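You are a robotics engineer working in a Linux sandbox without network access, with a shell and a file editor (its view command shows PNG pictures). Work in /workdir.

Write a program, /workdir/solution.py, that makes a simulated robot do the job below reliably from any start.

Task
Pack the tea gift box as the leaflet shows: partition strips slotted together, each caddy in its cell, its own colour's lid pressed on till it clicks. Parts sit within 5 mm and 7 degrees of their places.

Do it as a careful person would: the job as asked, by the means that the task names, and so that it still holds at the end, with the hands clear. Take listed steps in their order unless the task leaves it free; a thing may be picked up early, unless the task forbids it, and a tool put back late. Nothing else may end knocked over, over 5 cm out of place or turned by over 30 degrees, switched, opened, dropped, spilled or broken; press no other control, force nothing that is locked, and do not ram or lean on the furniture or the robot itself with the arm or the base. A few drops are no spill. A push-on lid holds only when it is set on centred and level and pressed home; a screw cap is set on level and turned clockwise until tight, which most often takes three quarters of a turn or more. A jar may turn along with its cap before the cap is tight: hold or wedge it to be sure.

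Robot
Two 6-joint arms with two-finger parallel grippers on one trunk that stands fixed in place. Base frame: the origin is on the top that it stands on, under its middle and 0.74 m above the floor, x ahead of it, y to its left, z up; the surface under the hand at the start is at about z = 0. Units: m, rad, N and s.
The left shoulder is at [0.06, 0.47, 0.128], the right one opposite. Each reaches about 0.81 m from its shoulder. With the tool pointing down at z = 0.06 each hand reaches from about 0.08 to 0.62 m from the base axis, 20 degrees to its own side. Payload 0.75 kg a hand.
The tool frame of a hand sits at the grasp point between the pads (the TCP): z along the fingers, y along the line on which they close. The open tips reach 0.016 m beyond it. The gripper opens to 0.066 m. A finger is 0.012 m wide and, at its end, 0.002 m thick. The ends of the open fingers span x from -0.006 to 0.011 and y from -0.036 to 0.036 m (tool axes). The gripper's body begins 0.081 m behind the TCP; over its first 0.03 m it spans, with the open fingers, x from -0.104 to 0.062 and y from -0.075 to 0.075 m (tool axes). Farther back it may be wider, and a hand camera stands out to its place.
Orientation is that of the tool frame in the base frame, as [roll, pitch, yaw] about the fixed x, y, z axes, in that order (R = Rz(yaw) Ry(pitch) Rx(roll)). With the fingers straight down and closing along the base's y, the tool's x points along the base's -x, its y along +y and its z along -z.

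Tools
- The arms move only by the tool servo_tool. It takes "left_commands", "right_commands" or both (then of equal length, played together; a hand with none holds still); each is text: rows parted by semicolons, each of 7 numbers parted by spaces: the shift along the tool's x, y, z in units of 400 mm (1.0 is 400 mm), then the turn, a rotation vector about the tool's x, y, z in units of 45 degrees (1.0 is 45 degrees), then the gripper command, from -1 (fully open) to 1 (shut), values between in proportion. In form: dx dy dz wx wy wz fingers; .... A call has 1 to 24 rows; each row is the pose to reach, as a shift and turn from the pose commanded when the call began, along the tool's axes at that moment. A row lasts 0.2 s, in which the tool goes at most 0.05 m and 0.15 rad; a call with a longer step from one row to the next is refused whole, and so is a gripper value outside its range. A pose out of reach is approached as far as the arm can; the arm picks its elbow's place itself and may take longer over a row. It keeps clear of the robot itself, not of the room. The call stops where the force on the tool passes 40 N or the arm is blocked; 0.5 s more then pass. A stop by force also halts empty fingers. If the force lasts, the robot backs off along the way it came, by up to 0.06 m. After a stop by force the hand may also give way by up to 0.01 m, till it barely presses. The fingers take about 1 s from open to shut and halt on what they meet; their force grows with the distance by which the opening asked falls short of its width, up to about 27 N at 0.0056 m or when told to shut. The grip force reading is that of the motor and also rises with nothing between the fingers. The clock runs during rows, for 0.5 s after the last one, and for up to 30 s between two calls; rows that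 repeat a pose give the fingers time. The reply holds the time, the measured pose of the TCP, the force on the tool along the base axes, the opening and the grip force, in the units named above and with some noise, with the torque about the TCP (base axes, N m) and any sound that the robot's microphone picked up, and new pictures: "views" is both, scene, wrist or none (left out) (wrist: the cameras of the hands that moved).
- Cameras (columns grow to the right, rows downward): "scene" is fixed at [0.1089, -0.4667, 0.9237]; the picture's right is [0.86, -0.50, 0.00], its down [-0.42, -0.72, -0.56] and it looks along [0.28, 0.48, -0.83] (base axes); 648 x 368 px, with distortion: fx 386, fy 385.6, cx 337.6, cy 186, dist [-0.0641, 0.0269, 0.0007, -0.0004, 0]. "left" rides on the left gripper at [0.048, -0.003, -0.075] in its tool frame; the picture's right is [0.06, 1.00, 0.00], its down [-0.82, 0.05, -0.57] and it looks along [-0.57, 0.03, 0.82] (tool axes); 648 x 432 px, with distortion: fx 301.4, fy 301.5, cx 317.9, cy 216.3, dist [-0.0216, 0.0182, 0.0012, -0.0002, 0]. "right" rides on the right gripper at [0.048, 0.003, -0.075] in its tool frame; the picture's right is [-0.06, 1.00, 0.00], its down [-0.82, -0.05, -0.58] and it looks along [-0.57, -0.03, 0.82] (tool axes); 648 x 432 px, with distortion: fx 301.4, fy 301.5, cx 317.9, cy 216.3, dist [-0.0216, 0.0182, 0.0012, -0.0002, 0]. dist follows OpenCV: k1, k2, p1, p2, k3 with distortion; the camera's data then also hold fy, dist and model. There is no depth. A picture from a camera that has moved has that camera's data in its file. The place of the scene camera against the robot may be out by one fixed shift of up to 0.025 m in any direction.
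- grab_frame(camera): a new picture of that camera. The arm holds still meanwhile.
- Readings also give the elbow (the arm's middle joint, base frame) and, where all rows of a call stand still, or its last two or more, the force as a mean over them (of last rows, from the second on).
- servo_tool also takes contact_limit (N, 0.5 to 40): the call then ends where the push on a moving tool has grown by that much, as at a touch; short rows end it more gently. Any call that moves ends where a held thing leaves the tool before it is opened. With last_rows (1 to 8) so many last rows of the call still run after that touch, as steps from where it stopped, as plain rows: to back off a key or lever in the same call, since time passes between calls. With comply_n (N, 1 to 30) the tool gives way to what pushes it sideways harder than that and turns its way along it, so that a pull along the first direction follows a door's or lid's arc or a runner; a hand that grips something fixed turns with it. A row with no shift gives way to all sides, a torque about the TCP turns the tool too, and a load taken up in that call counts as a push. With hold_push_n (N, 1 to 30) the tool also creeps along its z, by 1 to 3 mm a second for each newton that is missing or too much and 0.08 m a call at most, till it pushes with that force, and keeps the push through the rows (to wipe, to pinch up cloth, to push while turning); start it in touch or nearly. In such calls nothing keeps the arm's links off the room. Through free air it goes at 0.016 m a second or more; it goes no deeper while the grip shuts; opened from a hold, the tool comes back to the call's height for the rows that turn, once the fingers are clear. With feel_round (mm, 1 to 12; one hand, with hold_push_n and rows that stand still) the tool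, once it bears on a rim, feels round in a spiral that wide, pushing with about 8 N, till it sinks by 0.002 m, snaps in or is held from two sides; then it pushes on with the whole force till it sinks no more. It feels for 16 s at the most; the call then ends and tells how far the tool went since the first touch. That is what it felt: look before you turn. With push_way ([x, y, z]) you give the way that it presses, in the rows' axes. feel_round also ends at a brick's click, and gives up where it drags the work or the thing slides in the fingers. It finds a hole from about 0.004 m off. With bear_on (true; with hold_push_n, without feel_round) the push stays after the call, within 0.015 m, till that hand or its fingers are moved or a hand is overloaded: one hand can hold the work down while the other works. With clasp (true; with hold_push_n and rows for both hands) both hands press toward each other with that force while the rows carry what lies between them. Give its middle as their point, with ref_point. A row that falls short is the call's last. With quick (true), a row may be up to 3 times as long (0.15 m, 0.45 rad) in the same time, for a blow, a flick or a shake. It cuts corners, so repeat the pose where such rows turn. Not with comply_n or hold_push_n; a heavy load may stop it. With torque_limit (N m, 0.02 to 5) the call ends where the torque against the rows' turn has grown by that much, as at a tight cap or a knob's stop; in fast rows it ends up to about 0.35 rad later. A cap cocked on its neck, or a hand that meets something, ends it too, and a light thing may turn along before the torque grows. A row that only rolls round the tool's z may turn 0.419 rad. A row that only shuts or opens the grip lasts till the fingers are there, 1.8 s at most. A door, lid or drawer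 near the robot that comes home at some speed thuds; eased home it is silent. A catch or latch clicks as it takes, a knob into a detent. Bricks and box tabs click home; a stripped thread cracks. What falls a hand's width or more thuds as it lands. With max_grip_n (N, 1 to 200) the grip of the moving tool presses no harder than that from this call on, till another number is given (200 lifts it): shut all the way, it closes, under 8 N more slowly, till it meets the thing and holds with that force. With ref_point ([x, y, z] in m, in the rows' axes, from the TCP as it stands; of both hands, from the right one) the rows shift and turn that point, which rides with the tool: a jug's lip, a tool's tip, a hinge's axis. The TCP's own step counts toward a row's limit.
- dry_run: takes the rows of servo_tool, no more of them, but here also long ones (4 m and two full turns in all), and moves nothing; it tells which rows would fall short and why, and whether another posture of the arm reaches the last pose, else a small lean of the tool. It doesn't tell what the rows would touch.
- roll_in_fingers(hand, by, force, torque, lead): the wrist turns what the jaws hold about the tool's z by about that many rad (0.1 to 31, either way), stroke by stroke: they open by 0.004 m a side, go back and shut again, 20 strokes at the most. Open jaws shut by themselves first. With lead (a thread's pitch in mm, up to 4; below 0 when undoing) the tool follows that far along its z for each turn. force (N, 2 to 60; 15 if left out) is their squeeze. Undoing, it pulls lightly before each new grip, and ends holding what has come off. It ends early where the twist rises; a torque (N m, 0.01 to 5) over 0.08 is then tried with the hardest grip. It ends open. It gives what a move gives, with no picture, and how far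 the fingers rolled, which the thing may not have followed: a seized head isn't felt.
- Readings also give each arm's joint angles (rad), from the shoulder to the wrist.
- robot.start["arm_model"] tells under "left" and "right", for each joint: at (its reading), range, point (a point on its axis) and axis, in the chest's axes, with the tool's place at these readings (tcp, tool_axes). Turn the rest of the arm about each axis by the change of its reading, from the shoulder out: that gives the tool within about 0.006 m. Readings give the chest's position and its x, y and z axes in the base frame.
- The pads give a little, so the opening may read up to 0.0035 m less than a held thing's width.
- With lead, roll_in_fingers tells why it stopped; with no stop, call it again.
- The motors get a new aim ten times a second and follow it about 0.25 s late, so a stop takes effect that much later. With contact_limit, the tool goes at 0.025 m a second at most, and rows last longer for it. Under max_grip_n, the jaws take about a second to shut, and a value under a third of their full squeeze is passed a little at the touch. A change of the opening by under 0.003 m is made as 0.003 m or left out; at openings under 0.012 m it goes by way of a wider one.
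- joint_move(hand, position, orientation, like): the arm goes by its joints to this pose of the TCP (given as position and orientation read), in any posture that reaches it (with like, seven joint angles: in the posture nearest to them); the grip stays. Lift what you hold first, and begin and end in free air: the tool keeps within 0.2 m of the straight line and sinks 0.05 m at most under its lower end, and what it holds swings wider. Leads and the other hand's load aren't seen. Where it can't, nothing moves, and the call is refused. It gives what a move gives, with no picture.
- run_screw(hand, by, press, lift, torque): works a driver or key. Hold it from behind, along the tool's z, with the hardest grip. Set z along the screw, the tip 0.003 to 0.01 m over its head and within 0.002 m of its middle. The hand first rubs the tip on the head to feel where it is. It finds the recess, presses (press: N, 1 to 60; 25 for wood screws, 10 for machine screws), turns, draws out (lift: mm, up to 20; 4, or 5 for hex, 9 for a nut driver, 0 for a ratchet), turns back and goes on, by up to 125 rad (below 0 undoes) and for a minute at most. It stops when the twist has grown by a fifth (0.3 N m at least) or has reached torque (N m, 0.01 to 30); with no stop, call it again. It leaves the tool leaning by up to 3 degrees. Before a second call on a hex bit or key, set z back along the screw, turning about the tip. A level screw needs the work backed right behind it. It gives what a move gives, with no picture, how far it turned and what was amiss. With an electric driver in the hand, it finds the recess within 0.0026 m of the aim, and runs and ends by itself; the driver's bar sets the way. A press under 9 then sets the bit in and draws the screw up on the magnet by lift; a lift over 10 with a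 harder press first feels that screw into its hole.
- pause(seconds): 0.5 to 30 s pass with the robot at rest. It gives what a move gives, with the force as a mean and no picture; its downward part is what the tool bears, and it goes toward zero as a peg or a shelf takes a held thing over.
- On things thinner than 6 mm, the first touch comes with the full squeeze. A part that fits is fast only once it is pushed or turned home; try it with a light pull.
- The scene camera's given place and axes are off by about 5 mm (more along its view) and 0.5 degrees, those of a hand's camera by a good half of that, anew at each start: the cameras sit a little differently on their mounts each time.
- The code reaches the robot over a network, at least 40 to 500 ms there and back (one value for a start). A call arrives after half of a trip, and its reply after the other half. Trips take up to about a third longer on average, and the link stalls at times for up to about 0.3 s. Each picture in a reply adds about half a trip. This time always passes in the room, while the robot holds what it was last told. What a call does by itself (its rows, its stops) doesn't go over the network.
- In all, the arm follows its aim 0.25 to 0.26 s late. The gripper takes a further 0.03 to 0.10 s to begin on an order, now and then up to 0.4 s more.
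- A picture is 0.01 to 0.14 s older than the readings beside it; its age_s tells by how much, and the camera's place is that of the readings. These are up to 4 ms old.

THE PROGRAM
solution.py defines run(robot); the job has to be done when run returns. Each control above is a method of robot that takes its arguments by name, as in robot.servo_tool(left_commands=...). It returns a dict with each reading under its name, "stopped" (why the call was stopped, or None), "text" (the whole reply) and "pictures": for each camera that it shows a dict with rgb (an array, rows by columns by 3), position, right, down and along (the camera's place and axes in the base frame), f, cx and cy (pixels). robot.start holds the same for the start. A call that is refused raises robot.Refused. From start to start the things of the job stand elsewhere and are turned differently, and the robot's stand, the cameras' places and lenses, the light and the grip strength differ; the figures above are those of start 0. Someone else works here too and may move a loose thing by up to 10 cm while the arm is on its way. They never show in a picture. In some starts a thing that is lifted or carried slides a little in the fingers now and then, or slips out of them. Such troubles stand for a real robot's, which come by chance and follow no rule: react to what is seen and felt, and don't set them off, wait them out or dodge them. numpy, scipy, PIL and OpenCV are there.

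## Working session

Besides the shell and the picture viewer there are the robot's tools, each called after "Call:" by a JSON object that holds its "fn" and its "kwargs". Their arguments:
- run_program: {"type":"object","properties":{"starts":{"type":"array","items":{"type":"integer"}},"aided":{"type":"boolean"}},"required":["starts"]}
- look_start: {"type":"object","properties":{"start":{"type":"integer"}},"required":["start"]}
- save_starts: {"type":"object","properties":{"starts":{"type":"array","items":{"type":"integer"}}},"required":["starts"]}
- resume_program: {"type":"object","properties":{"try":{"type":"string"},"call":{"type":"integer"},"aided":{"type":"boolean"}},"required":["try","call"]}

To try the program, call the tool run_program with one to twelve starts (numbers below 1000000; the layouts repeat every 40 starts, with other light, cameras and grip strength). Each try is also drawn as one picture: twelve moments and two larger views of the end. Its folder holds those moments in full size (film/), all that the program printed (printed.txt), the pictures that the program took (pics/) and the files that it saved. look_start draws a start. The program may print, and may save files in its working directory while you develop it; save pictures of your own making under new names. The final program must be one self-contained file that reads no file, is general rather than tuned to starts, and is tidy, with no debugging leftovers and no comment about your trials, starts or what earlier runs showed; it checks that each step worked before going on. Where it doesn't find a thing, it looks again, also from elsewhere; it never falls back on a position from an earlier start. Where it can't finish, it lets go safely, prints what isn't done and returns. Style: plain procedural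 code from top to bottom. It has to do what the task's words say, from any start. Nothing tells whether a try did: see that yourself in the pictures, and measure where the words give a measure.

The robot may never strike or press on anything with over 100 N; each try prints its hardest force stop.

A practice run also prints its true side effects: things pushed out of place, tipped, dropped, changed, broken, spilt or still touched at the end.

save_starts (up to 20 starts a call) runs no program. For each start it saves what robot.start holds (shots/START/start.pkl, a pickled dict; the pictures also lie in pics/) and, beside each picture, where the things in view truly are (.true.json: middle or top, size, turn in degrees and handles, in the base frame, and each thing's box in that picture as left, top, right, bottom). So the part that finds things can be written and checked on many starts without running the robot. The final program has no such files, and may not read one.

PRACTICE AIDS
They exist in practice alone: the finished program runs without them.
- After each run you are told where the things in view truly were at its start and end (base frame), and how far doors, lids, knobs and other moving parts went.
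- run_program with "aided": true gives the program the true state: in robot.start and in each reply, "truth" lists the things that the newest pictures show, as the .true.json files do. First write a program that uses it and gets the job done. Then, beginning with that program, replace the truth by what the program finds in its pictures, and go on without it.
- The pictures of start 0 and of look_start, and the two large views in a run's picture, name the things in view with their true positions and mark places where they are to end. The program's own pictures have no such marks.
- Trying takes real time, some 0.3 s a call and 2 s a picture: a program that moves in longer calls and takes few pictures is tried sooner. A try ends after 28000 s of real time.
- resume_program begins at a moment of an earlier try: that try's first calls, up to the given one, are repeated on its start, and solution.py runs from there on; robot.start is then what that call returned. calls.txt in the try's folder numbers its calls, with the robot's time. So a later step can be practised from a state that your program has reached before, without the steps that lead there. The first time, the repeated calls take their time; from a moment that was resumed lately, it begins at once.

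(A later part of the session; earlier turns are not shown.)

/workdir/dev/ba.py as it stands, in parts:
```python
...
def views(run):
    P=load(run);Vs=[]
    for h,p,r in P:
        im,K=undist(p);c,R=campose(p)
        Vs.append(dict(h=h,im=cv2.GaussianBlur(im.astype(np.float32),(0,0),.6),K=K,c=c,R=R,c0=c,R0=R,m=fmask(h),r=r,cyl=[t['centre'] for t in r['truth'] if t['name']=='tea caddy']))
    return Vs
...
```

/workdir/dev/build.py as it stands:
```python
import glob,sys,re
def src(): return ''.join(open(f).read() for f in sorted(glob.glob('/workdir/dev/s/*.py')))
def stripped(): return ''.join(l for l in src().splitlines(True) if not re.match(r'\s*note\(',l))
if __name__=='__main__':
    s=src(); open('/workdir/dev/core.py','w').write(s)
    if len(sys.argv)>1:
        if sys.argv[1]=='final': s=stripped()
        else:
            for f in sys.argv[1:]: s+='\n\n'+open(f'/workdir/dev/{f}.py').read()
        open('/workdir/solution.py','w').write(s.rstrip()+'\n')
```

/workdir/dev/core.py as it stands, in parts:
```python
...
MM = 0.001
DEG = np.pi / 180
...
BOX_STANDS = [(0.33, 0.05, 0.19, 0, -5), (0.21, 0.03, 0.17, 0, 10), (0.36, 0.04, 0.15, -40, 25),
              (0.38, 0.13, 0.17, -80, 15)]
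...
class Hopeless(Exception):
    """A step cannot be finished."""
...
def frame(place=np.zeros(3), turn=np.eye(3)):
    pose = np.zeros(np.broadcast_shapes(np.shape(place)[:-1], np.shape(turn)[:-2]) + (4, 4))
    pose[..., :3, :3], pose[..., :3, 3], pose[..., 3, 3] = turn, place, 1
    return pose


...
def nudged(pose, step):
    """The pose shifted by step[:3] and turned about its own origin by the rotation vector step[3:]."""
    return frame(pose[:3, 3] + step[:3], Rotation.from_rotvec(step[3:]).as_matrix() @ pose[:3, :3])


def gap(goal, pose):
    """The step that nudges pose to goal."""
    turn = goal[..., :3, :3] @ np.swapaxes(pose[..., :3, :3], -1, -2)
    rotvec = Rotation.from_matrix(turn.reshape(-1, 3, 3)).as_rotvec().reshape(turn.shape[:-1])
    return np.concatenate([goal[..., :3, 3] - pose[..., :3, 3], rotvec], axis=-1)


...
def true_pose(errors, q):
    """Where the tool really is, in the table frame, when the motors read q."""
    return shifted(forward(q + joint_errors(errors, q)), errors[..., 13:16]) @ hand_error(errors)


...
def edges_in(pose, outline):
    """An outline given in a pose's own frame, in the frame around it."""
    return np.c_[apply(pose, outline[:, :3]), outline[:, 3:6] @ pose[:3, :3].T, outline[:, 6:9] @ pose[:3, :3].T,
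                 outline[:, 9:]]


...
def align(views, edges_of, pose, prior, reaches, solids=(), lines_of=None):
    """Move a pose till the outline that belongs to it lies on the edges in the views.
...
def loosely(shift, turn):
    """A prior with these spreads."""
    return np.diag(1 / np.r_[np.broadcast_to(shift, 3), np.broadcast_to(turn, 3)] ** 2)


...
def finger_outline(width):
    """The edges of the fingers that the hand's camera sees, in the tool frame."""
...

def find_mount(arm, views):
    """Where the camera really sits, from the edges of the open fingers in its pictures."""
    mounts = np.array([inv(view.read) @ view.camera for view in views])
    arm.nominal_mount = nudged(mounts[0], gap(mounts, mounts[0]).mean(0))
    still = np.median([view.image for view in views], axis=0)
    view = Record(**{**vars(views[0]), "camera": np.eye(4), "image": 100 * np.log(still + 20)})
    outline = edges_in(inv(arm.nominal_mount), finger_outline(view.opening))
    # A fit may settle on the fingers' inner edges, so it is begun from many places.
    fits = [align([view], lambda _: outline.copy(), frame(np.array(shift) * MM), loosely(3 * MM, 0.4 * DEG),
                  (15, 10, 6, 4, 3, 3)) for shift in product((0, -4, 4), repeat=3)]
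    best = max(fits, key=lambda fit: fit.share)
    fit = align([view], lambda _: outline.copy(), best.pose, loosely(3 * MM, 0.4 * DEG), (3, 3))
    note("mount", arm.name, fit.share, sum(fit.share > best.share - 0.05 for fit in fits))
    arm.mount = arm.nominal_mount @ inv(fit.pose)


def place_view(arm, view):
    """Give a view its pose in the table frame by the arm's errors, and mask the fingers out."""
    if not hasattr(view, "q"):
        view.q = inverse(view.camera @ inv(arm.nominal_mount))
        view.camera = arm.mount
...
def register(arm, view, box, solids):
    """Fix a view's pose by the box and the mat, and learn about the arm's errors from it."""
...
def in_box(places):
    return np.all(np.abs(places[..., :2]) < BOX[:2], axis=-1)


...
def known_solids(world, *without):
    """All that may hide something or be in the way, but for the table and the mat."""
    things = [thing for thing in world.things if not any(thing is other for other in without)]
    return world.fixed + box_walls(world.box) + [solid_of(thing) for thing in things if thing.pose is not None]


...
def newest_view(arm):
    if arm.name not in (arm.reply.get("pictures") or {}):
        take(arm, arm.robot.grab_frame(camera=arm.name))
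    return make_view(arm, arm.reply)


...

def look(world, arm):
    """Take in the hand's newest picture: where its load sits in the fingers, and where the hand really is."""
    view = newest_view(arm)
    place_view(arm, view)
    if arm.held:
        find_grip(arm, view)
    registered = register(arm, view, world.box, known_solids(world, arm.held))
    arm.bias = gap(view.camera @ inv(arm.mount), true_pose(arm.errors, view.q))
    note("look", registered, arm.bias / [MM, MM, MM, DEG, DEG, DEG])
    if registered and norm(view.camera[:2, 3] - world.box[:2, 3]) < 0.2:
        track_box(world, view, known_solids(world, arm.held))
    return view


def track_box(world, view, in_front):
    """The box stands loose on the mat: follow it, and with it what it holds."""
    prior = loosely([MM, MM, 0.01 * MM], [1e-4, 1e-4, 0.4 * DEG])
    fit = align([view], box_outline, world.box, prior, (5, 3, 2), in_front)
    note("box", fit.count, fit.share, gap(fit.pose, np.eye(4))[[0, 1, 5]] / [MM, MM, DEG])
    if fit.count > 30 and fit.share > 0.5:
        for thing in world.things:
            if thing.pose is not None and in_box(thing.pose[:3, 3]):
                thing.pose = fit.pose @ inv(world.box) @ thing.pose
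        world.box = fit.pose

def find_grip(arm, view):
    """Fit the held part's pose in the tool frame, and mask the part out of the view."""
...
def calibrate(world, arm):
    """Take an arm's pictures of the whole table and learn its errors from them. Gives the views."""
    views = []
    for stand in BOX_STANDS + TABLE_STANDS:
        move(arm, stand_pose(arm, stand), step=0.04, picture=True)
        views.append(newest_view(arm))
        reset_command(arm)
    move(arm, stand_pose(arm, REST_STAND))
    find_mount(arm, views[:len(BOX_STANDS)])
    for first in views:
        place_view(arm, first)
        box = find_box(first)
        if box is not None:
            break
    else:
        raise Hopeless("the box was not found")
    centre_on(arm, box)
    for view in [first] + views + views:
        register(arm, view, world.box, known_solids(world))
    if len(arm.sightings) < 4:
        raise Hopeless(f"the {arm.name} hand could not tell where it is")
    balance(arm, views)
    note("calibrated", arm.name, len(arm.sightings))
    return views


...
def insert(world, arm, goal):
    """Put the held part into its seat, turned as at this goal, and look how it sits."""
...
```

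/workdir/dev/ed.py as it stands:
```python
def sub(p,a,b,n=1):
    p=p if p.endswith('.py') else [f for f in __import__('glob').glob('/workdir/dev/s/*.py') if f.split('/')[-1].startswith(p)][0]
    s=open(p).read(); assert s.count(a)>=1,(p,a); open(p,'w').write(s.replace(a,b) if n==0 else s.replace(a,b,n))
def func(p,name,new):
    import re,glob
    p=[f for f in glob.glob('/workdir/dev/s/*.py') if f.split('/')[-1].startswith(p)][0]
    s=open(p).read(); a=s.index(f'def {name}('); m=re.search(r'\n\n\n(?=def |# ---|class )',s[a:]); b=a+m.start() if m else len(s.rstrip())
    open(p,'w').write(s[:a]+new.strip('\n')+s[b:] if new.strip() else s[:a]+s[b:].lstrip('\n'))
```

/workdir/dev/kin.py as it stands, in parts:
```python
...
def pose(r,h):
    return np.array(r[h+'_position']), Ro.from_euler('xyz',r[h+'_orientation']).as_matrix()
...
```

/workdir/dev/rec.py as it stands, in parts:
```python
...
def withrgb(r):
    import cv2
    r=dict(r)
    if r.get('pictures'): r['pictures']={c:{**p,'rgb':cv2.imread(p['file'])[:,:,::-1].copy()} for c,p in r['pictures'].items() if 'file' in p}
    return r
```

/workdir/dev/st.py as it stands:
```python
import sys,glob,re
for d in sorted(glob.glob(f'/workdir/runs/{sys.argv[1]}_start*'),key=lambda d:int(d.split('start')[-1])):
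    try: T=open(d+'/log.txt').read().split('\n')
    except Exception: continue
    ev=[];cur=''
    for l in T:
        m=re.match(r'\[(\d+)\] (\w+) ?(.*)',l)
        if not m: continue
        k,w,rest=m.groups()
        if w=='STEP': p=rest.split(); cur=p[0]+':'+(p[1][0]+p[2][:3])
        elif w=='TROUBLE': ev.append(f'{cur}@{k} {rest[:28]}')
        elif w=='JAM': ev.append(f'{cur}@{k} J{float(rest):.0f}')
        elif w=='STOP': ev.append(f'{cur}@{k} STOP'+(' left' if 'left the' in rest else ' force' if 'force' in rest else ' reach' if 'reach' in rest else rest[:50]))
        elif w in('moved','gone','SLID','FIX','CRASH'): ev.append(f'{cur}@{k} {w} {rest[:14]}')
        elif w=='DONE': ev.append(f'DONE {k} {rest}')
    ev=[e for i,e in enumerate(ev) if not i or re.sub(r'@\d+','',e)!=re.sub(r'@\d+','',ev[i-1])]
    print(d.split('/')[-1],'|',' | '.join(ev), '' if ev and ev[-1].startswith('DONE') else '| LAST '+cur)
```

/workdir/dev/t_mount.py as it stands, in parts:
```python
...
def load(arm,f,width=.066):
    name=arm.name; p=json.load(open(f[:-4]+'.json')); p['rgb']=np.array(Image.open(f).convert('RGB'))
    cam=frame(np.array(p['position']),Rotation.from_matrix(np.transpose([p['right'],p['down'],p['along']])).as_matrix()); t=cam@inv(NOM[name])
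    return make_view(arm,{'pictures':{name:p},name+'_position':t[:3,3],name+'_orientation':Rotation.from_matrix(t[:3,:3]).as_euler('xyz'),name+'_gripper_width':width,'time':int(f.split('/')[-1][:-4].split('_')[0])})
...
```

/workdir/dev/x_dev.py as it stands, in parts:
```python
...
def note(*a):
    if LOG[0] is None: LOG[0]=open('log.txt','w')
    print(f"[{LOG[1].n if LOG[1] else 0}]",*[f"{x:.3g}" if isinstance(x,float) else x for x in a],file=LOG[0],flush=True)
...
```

```bash
cd /workdir/dev; cat > /tmp/e.py <<'EOF'
import sys,re,glob; sys.path.insert(0,'/workdir/dev')
from ed import sub, func
func('40','find_mount','''
def find_mount(arm, views):
    """Where the camera really sits, from the edges of the open fingers in its pictures."""
    mounts = np.array([inv(view.read) @ view.camera for view in views])
    arm.nominal_mount = nudged(mounts[0], gap(mounts, mounts[0]).mean(0))
    still = np.median([view.image for view in views], axis=0)
    view = Record(**{**vars(views[0]), "camera": np.eye(4), "image": 100 * np.log(still + 20)})
    outline = edges_in(inv(arm.nominal_mount), finger_outline(view.opening))

    def fit_from(shift, reaches):
        return align([view], lambda _: outline.copy(), frame(shift), loosely(3 * MM, 0.4 * DEG), reaches)

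    # A fit may settle on the fingers' inner edges, so it is begun from many places.
    fits = [fit_from(np.array(shift), (15, 10, 6, 4, 3)) for shift in product(np.arange(-8, 9, 4) * MM, repeat=3)]
    fit = fit_from(max(fits, key=lambda fit: fit.share).pose[:3, 3], (6, 4, 3, 3))
    note("mount", arm.name, fit.share, sum(other.share > fit.share - 0.05 for other in fits))
    if fit.share < 0.6:
        raise Hopeless(f"the {arm.name} camera does not show the fingers")
    arm.mount = arm.nominal_mount @ inv(fit.pose)
''')
sub('80','find_mount(arm, views[:len(BOX_STANDS)])','find_mount(arm, views)')
func('80','look','''
def look(world, arm):
    """Take in the hand's newest picture: where its load sits in the fingers, where the hand and the box really are."""
    view = newest_view(arm)
    place_view(arm, view)
    if arm.held:
        find_grip(arm, view)
    near = norm(view.camera[:2, 3] - world.box[:2, 3]) < 0.2
    if near:
        steady = fit_box(world, view, arm.held, 1, (5, 3, 2))
        pushed = fit_box(world, view, arm.held, 5, (24, 16, 11, 7, 5, 3, 2))
        if pushed.count > 60 and pushed.share > max(steady.share + 0.25, 0.7):
            note("SLID", gap(pushed.pose, world.box)[[0, 1, 5]] / [MM, MM, DEG], steady.share, pushed.share)
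            move_box(world, pushed.pose)
    registered = register(arm, view, world.box, known_solids(world, arm.held))
    arm.bias = gap(view.camera @ inv(arm.mount), true_pose(arm.errors, view.q))
    note("look", registered, arm.bias / [MM, MM, MM, DEG, DEG, DEG])
    if registered and near:
        fit = fit_box(world, view, arm.held, 1, (5, 3, 2))
        note("box", fit.count, fit.share, gap(fit.pose, np.eye(4))[[0, 1, 5]] / [MM, MM, DEG])
        if fit.count > 30 and fit.share > 0.5:
            move_box(world, fit.pose)
    return view
''')
func('80','track_box','')
sub('80','def look(world, arm):','''def fit_box(world, view, load, slack, reaches):
    """Fit the box to a view, letting it slide on the mat by about slack millimetres."""
    prior = loosely([slack * MM, slack * MM, 0.01 * MM], [1e-4, 1e-4, slack * 0.4 * DEG])
    return align([view], box_outline, world.box, prior, reaches, known_solids(world, load))


def move_box(world, pose):
    """The box stands loose on the mat: follow it, and with it what it holds."""
    for thing in world.things:
        if thing.pose is not None and in_box(thing.pose[:3, 3]):
            thing.pose = pose @ inv(world.box) @ thing.pose
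    world.box = pose


def look(world, arm):''')
EOF
python /tmp/e.py; python build.py; python lint.py; time python t_mount2.py
cat > t_push.py <<'EOF'
"""does look() follow a displaced box, and leave a resting one alone?"""
import core,rec,pickle,glob,copy,sys; from core import *
N=[]; core.note=lambda *a:N.append(a[0]); rng=np.random.default_rng(1); R=[]
for d in sorted(glob.glob('/workdir/runs/028_start*'))[::2]:
    L=rec.load(d)
    for k in range(1,21):
        w0,n=pickle.load(open(f'{d}/w{k:02d}.pkl','rb')); r=L[n][2]
        if not r.get('pictures'): continue
        name=list(r['pictures'])[0]; r=rec.withrgb(r); row=[]
        for size in (0,3,6,10):
            w=copy.deepcopy(w0); arm=[a for a in w.arms if a.name==name][0]; arm.reply=r; a=rng.uniform(0,6.3)
            move_box(w,nudged(w.box,np.r_[size*MM*np.cos(a),size*MM*np.sin(a),0,0,0,size*rng.uniform(-.25,.25)*DEG]))
            N.clear(); look(w,arm); row+=[norm(gap(w.box,w0.box)[:2])/MM,'SLID' in N]
        R.append(row)
R=np.array(R,float); print(len(R))
for i,s in enumerate((0,3,6,10)): e=R[:,2*i]; print(s,'mm: caught',R[:,2*i+1].mean().round(2),'within 1.5 mm',(e<1.5).mean().round(2),'made worse',(e>s+1).sum(),'max',e.max().round(1))
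EOF
time python t_push.py
grep -h hover /workdir/runs/02[4678]_start*/log.txt | sed 's/[][]/ /g' | awk '{m=sqrt($4*$4+$5*$5); if(m>1.5)a++; if(m>3)b++; if(m>5)c++; n++} END{print n,a,b,c}'
```

```text
unused top ['run']
attr unused set()
2003 right [73. 28. 71. 99. 16.] [ 6.3  3.  -4.2 -0.7  0.3  0.1]
120 median [  0.9   4.8 100.  100.   20.   -1.9  -0.9   2.8  -0.6   2.1   3.5] 
min [  0.1   1.1  70.8  94.8  10.  -69.5 -44.2 -19.8 -71.2 -40.8 -19.4] 
max [ 72.9  28.1 100.  100.   28.   75.9  50.2  23.   76.4  48.9  20.3] 
std [ 6.6  3.2  2.9  1.3  2.9 31.1 17.1  8.6 31.4 17.5  7.8]
120
0 mm: caught 0.0 within 1.5 mm 1.0 made worse 0 max 0.3
3 mm: caught 0.06 within 1.5 mm 0.63 made worse 0 max 3.9
6 mm: caught 0.57 within 1.5 mm 0.57 made worse 0 max 6.2
10 mm: caught 0.61 within 1.5 mm 0.59 made worse 0 max 10.0
2706 56 3 1
real	2m20.813s
user	2m18.755s
sys	0m4.688s

real	1m1.249s
user	1m0.002s
sys	0m1.983s
```

```bash
cd /workdir/dev; python - <<'EOF'
from ed import sub
sub('50','''    for height in np.linspace(max(entry - 0.005, 0), 0,''','''    if norm(miss[:2]) > 5 * MM:
        return height - miss[2]
    for height in np.linspace(max(entry - 0.005, 0), 0,''')
EOF
python lint.py; python build.py x_dev; python -m py_compile /workdir/solution.py && echo ok
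```

```text
unused top ['run']
attr unused set()
ok
```

Call:
{"fn": "run_program", "kwargs": {"starts": [2003,2012,2013,2014,2015,2016], "aided": true}}

```text
start 2003: the program ran to its end; ended at 1098 s after 694 calls; force stops 0; side effects: none; picture: runs/031_start2003/film.png
truly, at the start (base frame, m): long partition strip middle [0.497, -0.05, 0.031], turned -90.0 degrees; short partition strip middle [0.234, -0.05, 0.031], turned -90.0 degrees; short partition strip middle [0.272, -0.05, 0.031], turned -90.0 degrees; short partition strip middle [0.31, -0.05, 0.031], turned -90.0 degrees; tea caddy middle [0.372, 0.196, 0.043], turned -102.0 degrees; tea caddy middle [0.166, 0.11, 0.035], turned 90.0 degrees; tea caddy middle [0.416, 0.298, 0.043], turned 17.0 degrees; tea caddy middle [0.444, 0.136, 0.043], turned -148.0 degrees; tea caddy middle [0.456, 0.215, 0.043], turned 138.0 degrees; tea caddy middle [0.372, 0.12, 0.043], turned -78.0 degrees; tea caddy middle [0.195, 0.31, 0.039], turned 109.0 degrees; tea caddy middle [0.115, 0.187, 0.035], turned 81.0 degrees; red caddy lid middle [0.372, -0.22, 0.016], turned -90.0 degrees; orange caddy lid middle [0.199, -0.275, 0.013], turned 118.0 degrees; yellow caddy lid middle [0.197, -0.356, 0.012], turned 15.0 degrees; green caddy lid middle [0.378, -0.417, 0.016], turned 156.0 degrees
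truly, at the end (base frame, m): long partition strip middle [0.402, -0.052, 0.035], turned -90.0 degrees; short partition strip middle [0.402, -0.107, 0.035], turned 179.0 degrees; short partition strip middle [0.402, 0.002, 0.035], turned 0.0 degrees; short partition strip middle [0.403, -0.052, 0.035], turned -180.0 degrees; tea caddy middle [0.43, 0.029, 0.047], turned -118.0 degrees; tea caddy middle [0.429, -0.026, 0.047], turned 45.0 degrees; tea caddy middle [0.428, -0.08, 0.047], turned -43.0 degrees; tea caddy middle [0.43, -0.133, 0.047], turned -88.0 degrees; tea caddy middle [0.376, 0.027, 0.047], turned 169.0 degrees; tea caddy middle [0.376, -0.026, 0.047], turned -78.0 degrees; tea caddy middle [0.376, -0.079, 0.047], turned -102.0 degrees; tea caddy middle [0.376, -0.133, 0.047], turned 103.0 degrees; red caddy lid middle [0.43, 0.029, 0.078], turned -105.0 degrees; orange caddy lid middle [0.429, -0.026, 0.078], turned 163.0 degrees; yellow caddy lid middle [0.428, -0.08, 0.078], turned -135.0 degrees; green caddy lid middle [0.43, -0.133, 0.078], turned -69.0 degrees
purple caddy: it slipped out of the fingers

start 2012: the program ran to its end; ended at 1211 s after 731 calls; force stops 0; side effects: none; picture: runs/031_start2012/film.png
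truly, at the start (base frame, m): long partition strip middle [0.497, 0.0, 0.031], turned -90.0 degrees; short partition strip middle [0.234, 0.0, 0.031], turned -90.0 degrees; short partition strip middle [0.272, 0.0, 0.031], turned -90.0 degrees; short partition strip middle [0.31, 0.0, 0.031], turned -90.0 degrees; tea caddy middle [0.358, 0.286, 0.043], turned -50.0 degrees; tea caddy middle [0.159, 0.14, 0.035], turned -74.0 degrees; tea caddy middle [0.432, 0.364, 0.043], turned 132.0 degrees; tea caddy middle [0.485, 0.209, 0.043], turned -7.0 degrees; tea caddy middle [0.58, 0.286, 0.023], turned 98.0 degrees; tea caddy middle [0.372, 0.17, 0.043], turned -78.0 degrees; tea caddy middle [0.24, 0.338, 0.043], turned 77.0 degrees; tea caddy middle [0.166, 0.244, 0.035], turned 6.0 degrees; red caddy lid middle [0.372, -0.17, 0.016], turned -90.0 degrees; orange caddy lid middle [0.223, -0.388, 0.013], turned 58.0 degrees; yellow caddy lid middle [0.069, -0.085, 0.008], turned 70.0 degrees; green caddy lid middle [0.481, -0.345, 0.016], turned 66.0 degrees
truly, at the end (base frame, m): long partition strip middle [0.402, -0.002, 0.035], turned -90.0 degrees; short partition strip middle [0.403, -0.056, 0.035], turned 180.0 degrees; short partition strip middle [0.402, 0.053, 0.035], turned 1.0 degrees; short partition strip middle [0.402, -0.002, 0.035], turned -1.0 degrees; tea caddy middle [0.429, 0.08, 0.047], turned -35.0 degrees; tea caddy middle [0.429, 0.023, 0.047], turned -74.0 degrees; tea caddy middle [0.43, -0.028, 0.047], turned 88.0 degrees; tea caddy middle [0.428, -0.082, 0.047], turned 38.0 degrees; tea caddy middle [0.375, 0.079, 0.047], turned -75.0 degrees; tea caddy middle [0.376, 0.024, 0.047], turned -93.0 degrees; tea caddy middle [0.376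, -0.029, 0.047], turned 47.0 degrees; tea caddy middle [0.374, -0.081, 0.047], turned 5.0 degrees; red caddy lid middle [0.429, 0.079, 0.079], turned -120.0 degrees; orange caddy lid middle [0.429, 0.023, 0.078], turned -119.0 degrees; yellow caddy lid middle [0.43, -0.028, 0.078], turned 10.0 degrees; green caddy lid middle [0.428, -0.082, 0.078], turned 140.0 degrees

start 2013: the program ran to its end; ended at 1390 s after 810 calls; force stops 0; side effects: none; picture: runs/031_start2013/film.png
truly, at the start (base frame, m): long partition strip middle [0.497, -0.05, 0.031], turned -90.0 degrees; short partition strip middle [0.234, -0.05, 0.031], turned -90.0 degrees; short partition strip middle [0.272, -0.05, 0.031], turned -90.0 degrees; short partition strip middle [0.31, -0.05, 0.031], turned -90.0 degrees; tea caddy middle [0.486, 0.303, 0.043], turned -138.0 degrees; tea caddy middle [0.234, 0.084, 0.043], turned -48.0 degrees; tea caddy middle [0.34, 0.199, 0.043], turned 167.0 degrees; tea caddy middle [0.467, 0.116, 0.043], turned 24.0 degrees; tea caddy middle [0.493, 0.221, 0.043], turned -62.0 degrees; tea caddy middle [0.362, 0.126, 0.043], turned 24.0 degrees; tea caddy middle [0.168, 0.261, 0.023], turned -91.0 degrees; tea caddy middle [0.174, 0.215, 0.035], turned -170.0 degrees; red caddy lid middle [0.372, -0.22, 0.016], turned -90.0 degrees; orange caddy lid middle [0.226, -0.166, 0.016], turned -14.0 degrees; yellow caddy lid middle [0.133, -0.333, 0.008], turned 23.0 degrees; green caddy lid middle [0.419, -0.358, 0.016], turned -156.0 degrees
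truly, at the end (base frame, m): long partition strip middle [0.401, -0.05, 0.035], turned -90.0 degrees; short partition strip middle [0.401, -0.104, 0.035], turned 180.0 degrees; short partition strip middle [0.402, 0.004, 0.035], turned 0.0 degrees; short partition strip middle [0.401, -0.05, 0.035], turned 178.0 degrees; tea caddy middle [0.429, 0.029, 0.047], turned -70.0 degrees; tea caddy middle [0.429, -0.024, 0.047], turned -78.0 degrees; tea caddy middle [0.429, -0.078, 0.047], turned 139.0 degrees; tea caddy middle [0.43, -0.132, 0.047], turned -51.0 degrees; tea caddy middle [0.375, 0.029, 0.047], turned -47.0 degrees; tea caddy middle [0.374, -0.024, 0.047], turned 10.0 degrees; tea caddy middle [0.374, -0.079, 0.047], turned 152.0 degrees; tea caddy middle [0.373, -0.13, 0.047], turned -172.0 degrees; red caddy lid middle [0.429, 0.029, 0.078], turned -30.0 degrees; orange caddy lid middle [0.429, -0.024, 0.078], turned -13.0 degrees; yellow caddy lid middle [0.429, -0.078, 0.078], turned -143.0 degrees; green caddy lid middle [0.43, -0.132, 0.079], turned -36.0 degrees
red caddy: it slipped out of the fingers
red caddy: it slipped out of the fingers

start 2014: the program ran to its end; ended at 1293 s after 690 calls; force stops 0; side effects: none; picture: runs/031_start2014/film.png
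truly, at the start (base frame, m): long partition strip middle [0.447, 0.0, 0.031], turned -90.0 degrees; short partition strip middle [0.184, 0.0, 0.031], turned -90.0 degrees; short partition strip middle [0.222, 0.0, 0.031], turned -90.0 degrees; short partition strip middle [0.26, 0.0, 0.031], turned -90.0 degrees; tea caddy middle [0.322, 0.257, 0.043], turned 95.0 degrees; tea caddy middle [0.23, 0.203, 0.043], turned -116.0 degrees; tea caddy middle [0.526, 0.253, 0.023], turned 82.0 degrees; tea caddy middle [0.402, 0.17, 0.043], turned -102.0 degrees; tea caddy middle [0.405, 0.319, 0.043], turned 60.0 degrees; tea caddy middle [0.329, 0.178, 0.043], turned 143.0 degrees; tea caddy middle [0.192, 0.431, 0.023], turned -177.0 degrees; tea caddy middle [0.102, 0.252, 0.023], turned -88.0 degrees; red caddy lid middle [0.322, -0.17, 0.016], turned -90.0 degrees; orange caddy lid middle [0.233, -0.133, 0.016], turned 54.0 degrees; yellow caddy lid middle [0.172, -0.214, 0.016], turned -155.0 degrees; green caddy lid middle [0.359, -0.269, 0.016], turned 111.0 degrees
truly, at the end (base frame, m): long partition strip middle [0.351, -0.001, 0.035], turned -90.0 degrees; short partition strip middle [0.351, -0.054, 0.035], turned -180.0 degrees; short partition strip middle [0.351, 0.053, 0.035], turned 1.0 degrees; short partition strip middle [0.351, 0.0, 0.035], turned -180.0 degrees; tea caddy middle [0.377, 0.027, 0.047], turned -116.0 degrees; tea caddy middle [0.376, -0.027, 0.047], turned 70.0 degrees; tea caddy middle [0.378, -0.083, 0.047], turned -108.0 degrees; tea caddy middle [0.324, 0.08, 0.047], turned 61.0 degrees; tea caddy middle [0.322, 0.025, 0.047], turned -126.0 degrees; tea caddy middle [0.322, -0.028, 0.047], turned 19.0 degrees; tea caddy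 middle [0.322, -0.083, 0.047], turned 51.0 degrees; red caddy lid middle [0.378, 0.08, 0.079], turned -105.0 degrees; orange caddy lid middle [0.377, 0.027, 0.078], turned 10.0 degrees; yellow caddy lid middle [0.377, -0.027, 0.079], turned 144.0 degrees; green caddy lid middle [0.378, -0.083, 0.078], turned -158.0 degrees; white caddy lid middle [0.324, 0.08, 0.078], turned -25.0 degrees
green caddy: it is not where it was
purple caddy: something has been moved

start 2015: the program ran to its end; ended at 1292 s after 758 calls; force stops 0; side effects: none; picture: runs/031_start2015/film.png
truly, at the start (base frame, m): long partition strip middle [0.497, -0.05, 0.031], turned -90.0 degrees; short partition strip middle [0.234, -0.05, 0.031], turned -90.0 degrees; short partition strip middle [0.272, -0.05, 0.031], turned -90.0 degrees; short partition strip middle [0.31, -0.05, 0.031], turned -90.0 degrees; tea caddy middle [0.516, 0.234, 0.043], turned 180.0 degrees; tea caddy middle [0.183, 0.174, 0.035], turned -105.0 degrees; tea caddy middle [0.373, 0.309, 0.043], turned -83.0 degrees; tea caddy middle [0.452, 0.12, 0.043], turned -102.0 degrees; tea caddy middle [0.439, 0.237, 0.043], turned -10.0 degrees; tea caddy middle [0.357, 0.115, 0.043], turned 47.0 degrees; tea caddy middle [0.26, 0.196, 0.043], turned -107.0 degrees; tea caddy middle [0.263, 0.355, 0.038], turned -113.0 degrees; red caddy lid middle [0.372, -0.22, 0.016], turned -90.0 degrees; orange caddy lid middle [0.294, -0.422, 0.016], turned -9.0 degrees; yellow caddy lid middle [0.11, -0.299, 0.008], turned 25.0 degrees; green caddy lid middle [0.425, -0.29, 0.016], turned -89.0 degrees
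truly, at the end (base frame, m): long partition strip middle [0.4, -0.05, 0.035], turned -90.0 degrees; short partition strip middle [0.401, -0.104, 0.035], turned 180.0 degrees; short partition strip middle [0.401, 0.004, 0.035], turned -1.0 degrees; short partition strip middle [0.401, -0.05, 0.035], turned 178.0 degrees; tea caddy middle [0.428, 0.031, 0.047], turned 164.0 degrees; tea caddy middle [0.428, -0.024, 0.047], turned -104.0 degrees; tea caddy middle [0.427, -0.076, 0.047], turned -142.0 degrees; tea caddy middle [0.428, -0.13, 0.047], turned -42.0 degrees; tea caddy middle [0.375, 0.03, 0.047], turned 6.0 degrees; tea caddy middle [0.373, -0.024, 0.047], turned -123.0 degrees; tea caddy middle [0.373, -0.077, 0.047], turned -136.0 degrees; tea caddy middle [0.374, -0.13, 0.047], turned -116.0 degrees; red caddy lid middle [0.428, 0.031, 0.078], turned -45.0 degrees; orange caddy lid middle [0.428, -0.024, 0.078], turned 3.0 degrees; yellow caddy lid middle [0.427, -0.076, 0.078], turned -4.0 degrees; green caddy lid middle [0.428, -0.13, 0.079], turned -105.0 degrees
blue caddy: it slipped out of the fingers

start 2016: the program ran to its end; ended at 1186 s after 691 calls; force stops 0; side effects: none; picture: runs/031_start2016/film.png
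truly, at the start (base frame, m): long partition strip middle [0.497, -0.05, 0.031], turned -90.0 degrees; short partition strip middle [0.234, -0.05, 0.031], turned -90.0 degrees; short partition strip middle [0.272, -0.05, 0.031], turned -90.0 degrees; short partition strip middle [0.31, -0.05, 0.031], turned -90.0 degrees; tea caddy middle [0.567, 0.222, 0.023], turned -94.0 degrees; tea caddy middle [0.173, 0.119, 0.035], turned 155.0 degrees; tea caddy middle [0.423, 0.3, 0.043], turned 53.0 degrees; tea caddy middle [0.452, 0.12, 0.043], turned -102.0 degrees; tea caddy middle [0.452, 0.196, 0.043], turned -90.0 degrees; tea caddy middle [0.372, 0.12, 0.043], turned -78.0 degrees; tea caddy middle [0.162, 0.358, 0.035], turned 149.0 degrees; tea caddy middle [0.236, 0.209, 0.043], turned -27.0 degrees; red caddy lid middle [0.372, -0.22, 0.016], turned -90.0 degrees; orange caddy lid middle [0.215, -0.411, 0.014], turned -105.0 degrees; yellow caddy lid middle [0.165, -0.254, 0.008], turned 80.0 degrees; green caddy lid middle [0.505, -0.355, 0.016], turned -134.0 degrees
truly, at the end (base frame, m): long partition strip middle [0.402, -0.05, 0.035], turned -90.0 degrees; short partition strip middle [0.401, -0.104, 0.035], turned 180.0 degrees; short partition strip middle [0.401, 0.003, 0.035], turned -1.0 degrees; short partition strip middle [0.401, -0.051, 0.035], turned 180.0 degrees; tea caddy middle [0.428, 0.03, 0.047], turned 50.0 degrees; tea caddy middle [0.428, -0.024, 0.047], turned 126.0 degrees; tea caddy middle [0.429, -0.079, 0.047], turned 53.0 degrees; tea caddy middle [0.427, -0.131, 0.047], turned -180.0 degrees; tea caddy middle [0.375, 0.03, 0.047], turned -60.0 degrees; tea caddy middle [0.373, -0.025, 0.047], turned -108.0 degrees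; tea caddy middle [0.374, -0.077, 0.047], turned 120.0 degrees; tea caddy middle [0.374, -0.131, 0.047], turned -57.0 degrees; red caddy lid middle [0.428, 0.03, 0.079], turned -45.0 degrees; orange caddy lid middle [0.428, -0.024, 0.078], turned 132.0 degrees; yellow caddy lid middle [0.429, -0.079, 0.078], turned 95.0 degrees; green caddy lid middle [0.427, -0.131, 0.079], turned -149.0 degrees
green caddy: it is not where it was
```

```bash
cd /workdir/dev; python st.py 031; for d in /workdir/runs/031_start*; do echo -n "$(basename $d): mount "; grep -h "] mount" $d/log.txt | awk '{printf "%s/%s ",$4,$5}'; grep -h "] grip" $d/log.txt | awk '{s=($4>$5)?$4:$5; t+=s; n++; if(s<.5)b++} END{printf "grip share %.2f, poor %d of %d\n",t/n,b,n}'; done
```

```text
031_start2003 | 14:cpur@457 STOP left | 14:cpur@457 it slipped out of the finger | 16:lwhi@566 J10 | DONE 692 t 1.09e+03 cpu 67.4 
031_start2012 | DONE 729 t 1.21e+03 cpu 66.7 
031_start2013 | 4:cred@140 STOP left | 4:cred@140 it slipped out of the finger | 4:cred@157 STOP left | 4:cred@157 it slipped out of the finger | DONE 808 t 1.39e+03 cpu 88.5 
031_start2014 | 7:cgre@247 it is not where it was | 14:cpur@472 something has been moved | DONE 688 t 1.29e+03 cpu 82.8 
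031_start2015 | 13:cblu@472 STOP left | 13:cblu@472 it slipped out of the finger | DONE 756 t 1.29e+03 cpu 73.1 
031_start2016 | 7:cgre@252 it is not where it was | DONE 689 t 1.18e+03 cpu 75.9 
031_start2003: mount 1/25 1/15 grip share 0.89, poor 0 of 21
031_start2012: mount 1/18 0.99/18 grip share 0.86, poor 1 of 21
031_start2013: mount 1/19 1/18 grip share 0.84, poor 1 of 24
031_start2014: mount 1/21 0.969/17 grip share 0.86, poor 0 of 21
031_start2015: mount 0.979/23 0.979/21 grip share 0.89, poor 0 of 22
031_start2016: mount 1/25 0.979/17 grip share 0.84, poor 0 of 22
```

```bash
cd /workdir/dev; python build.py final; python lint.py; python -m py_compile /workdir/solution.py && md5sum /workdir/solution.py; cp /workdir/solution.py final_032.py; grep -n -i -E "note\(|describe|debug|open\(|pickle|truth|trial|TODO" /workdir/solution.py; wc -l /workdir/solution.py
```

```text
unused top ['run']
attr unused set()
e9a3fc7a728a402219612833ada11538  /workdir/solution.py
1738 /workdir/solution.py
```

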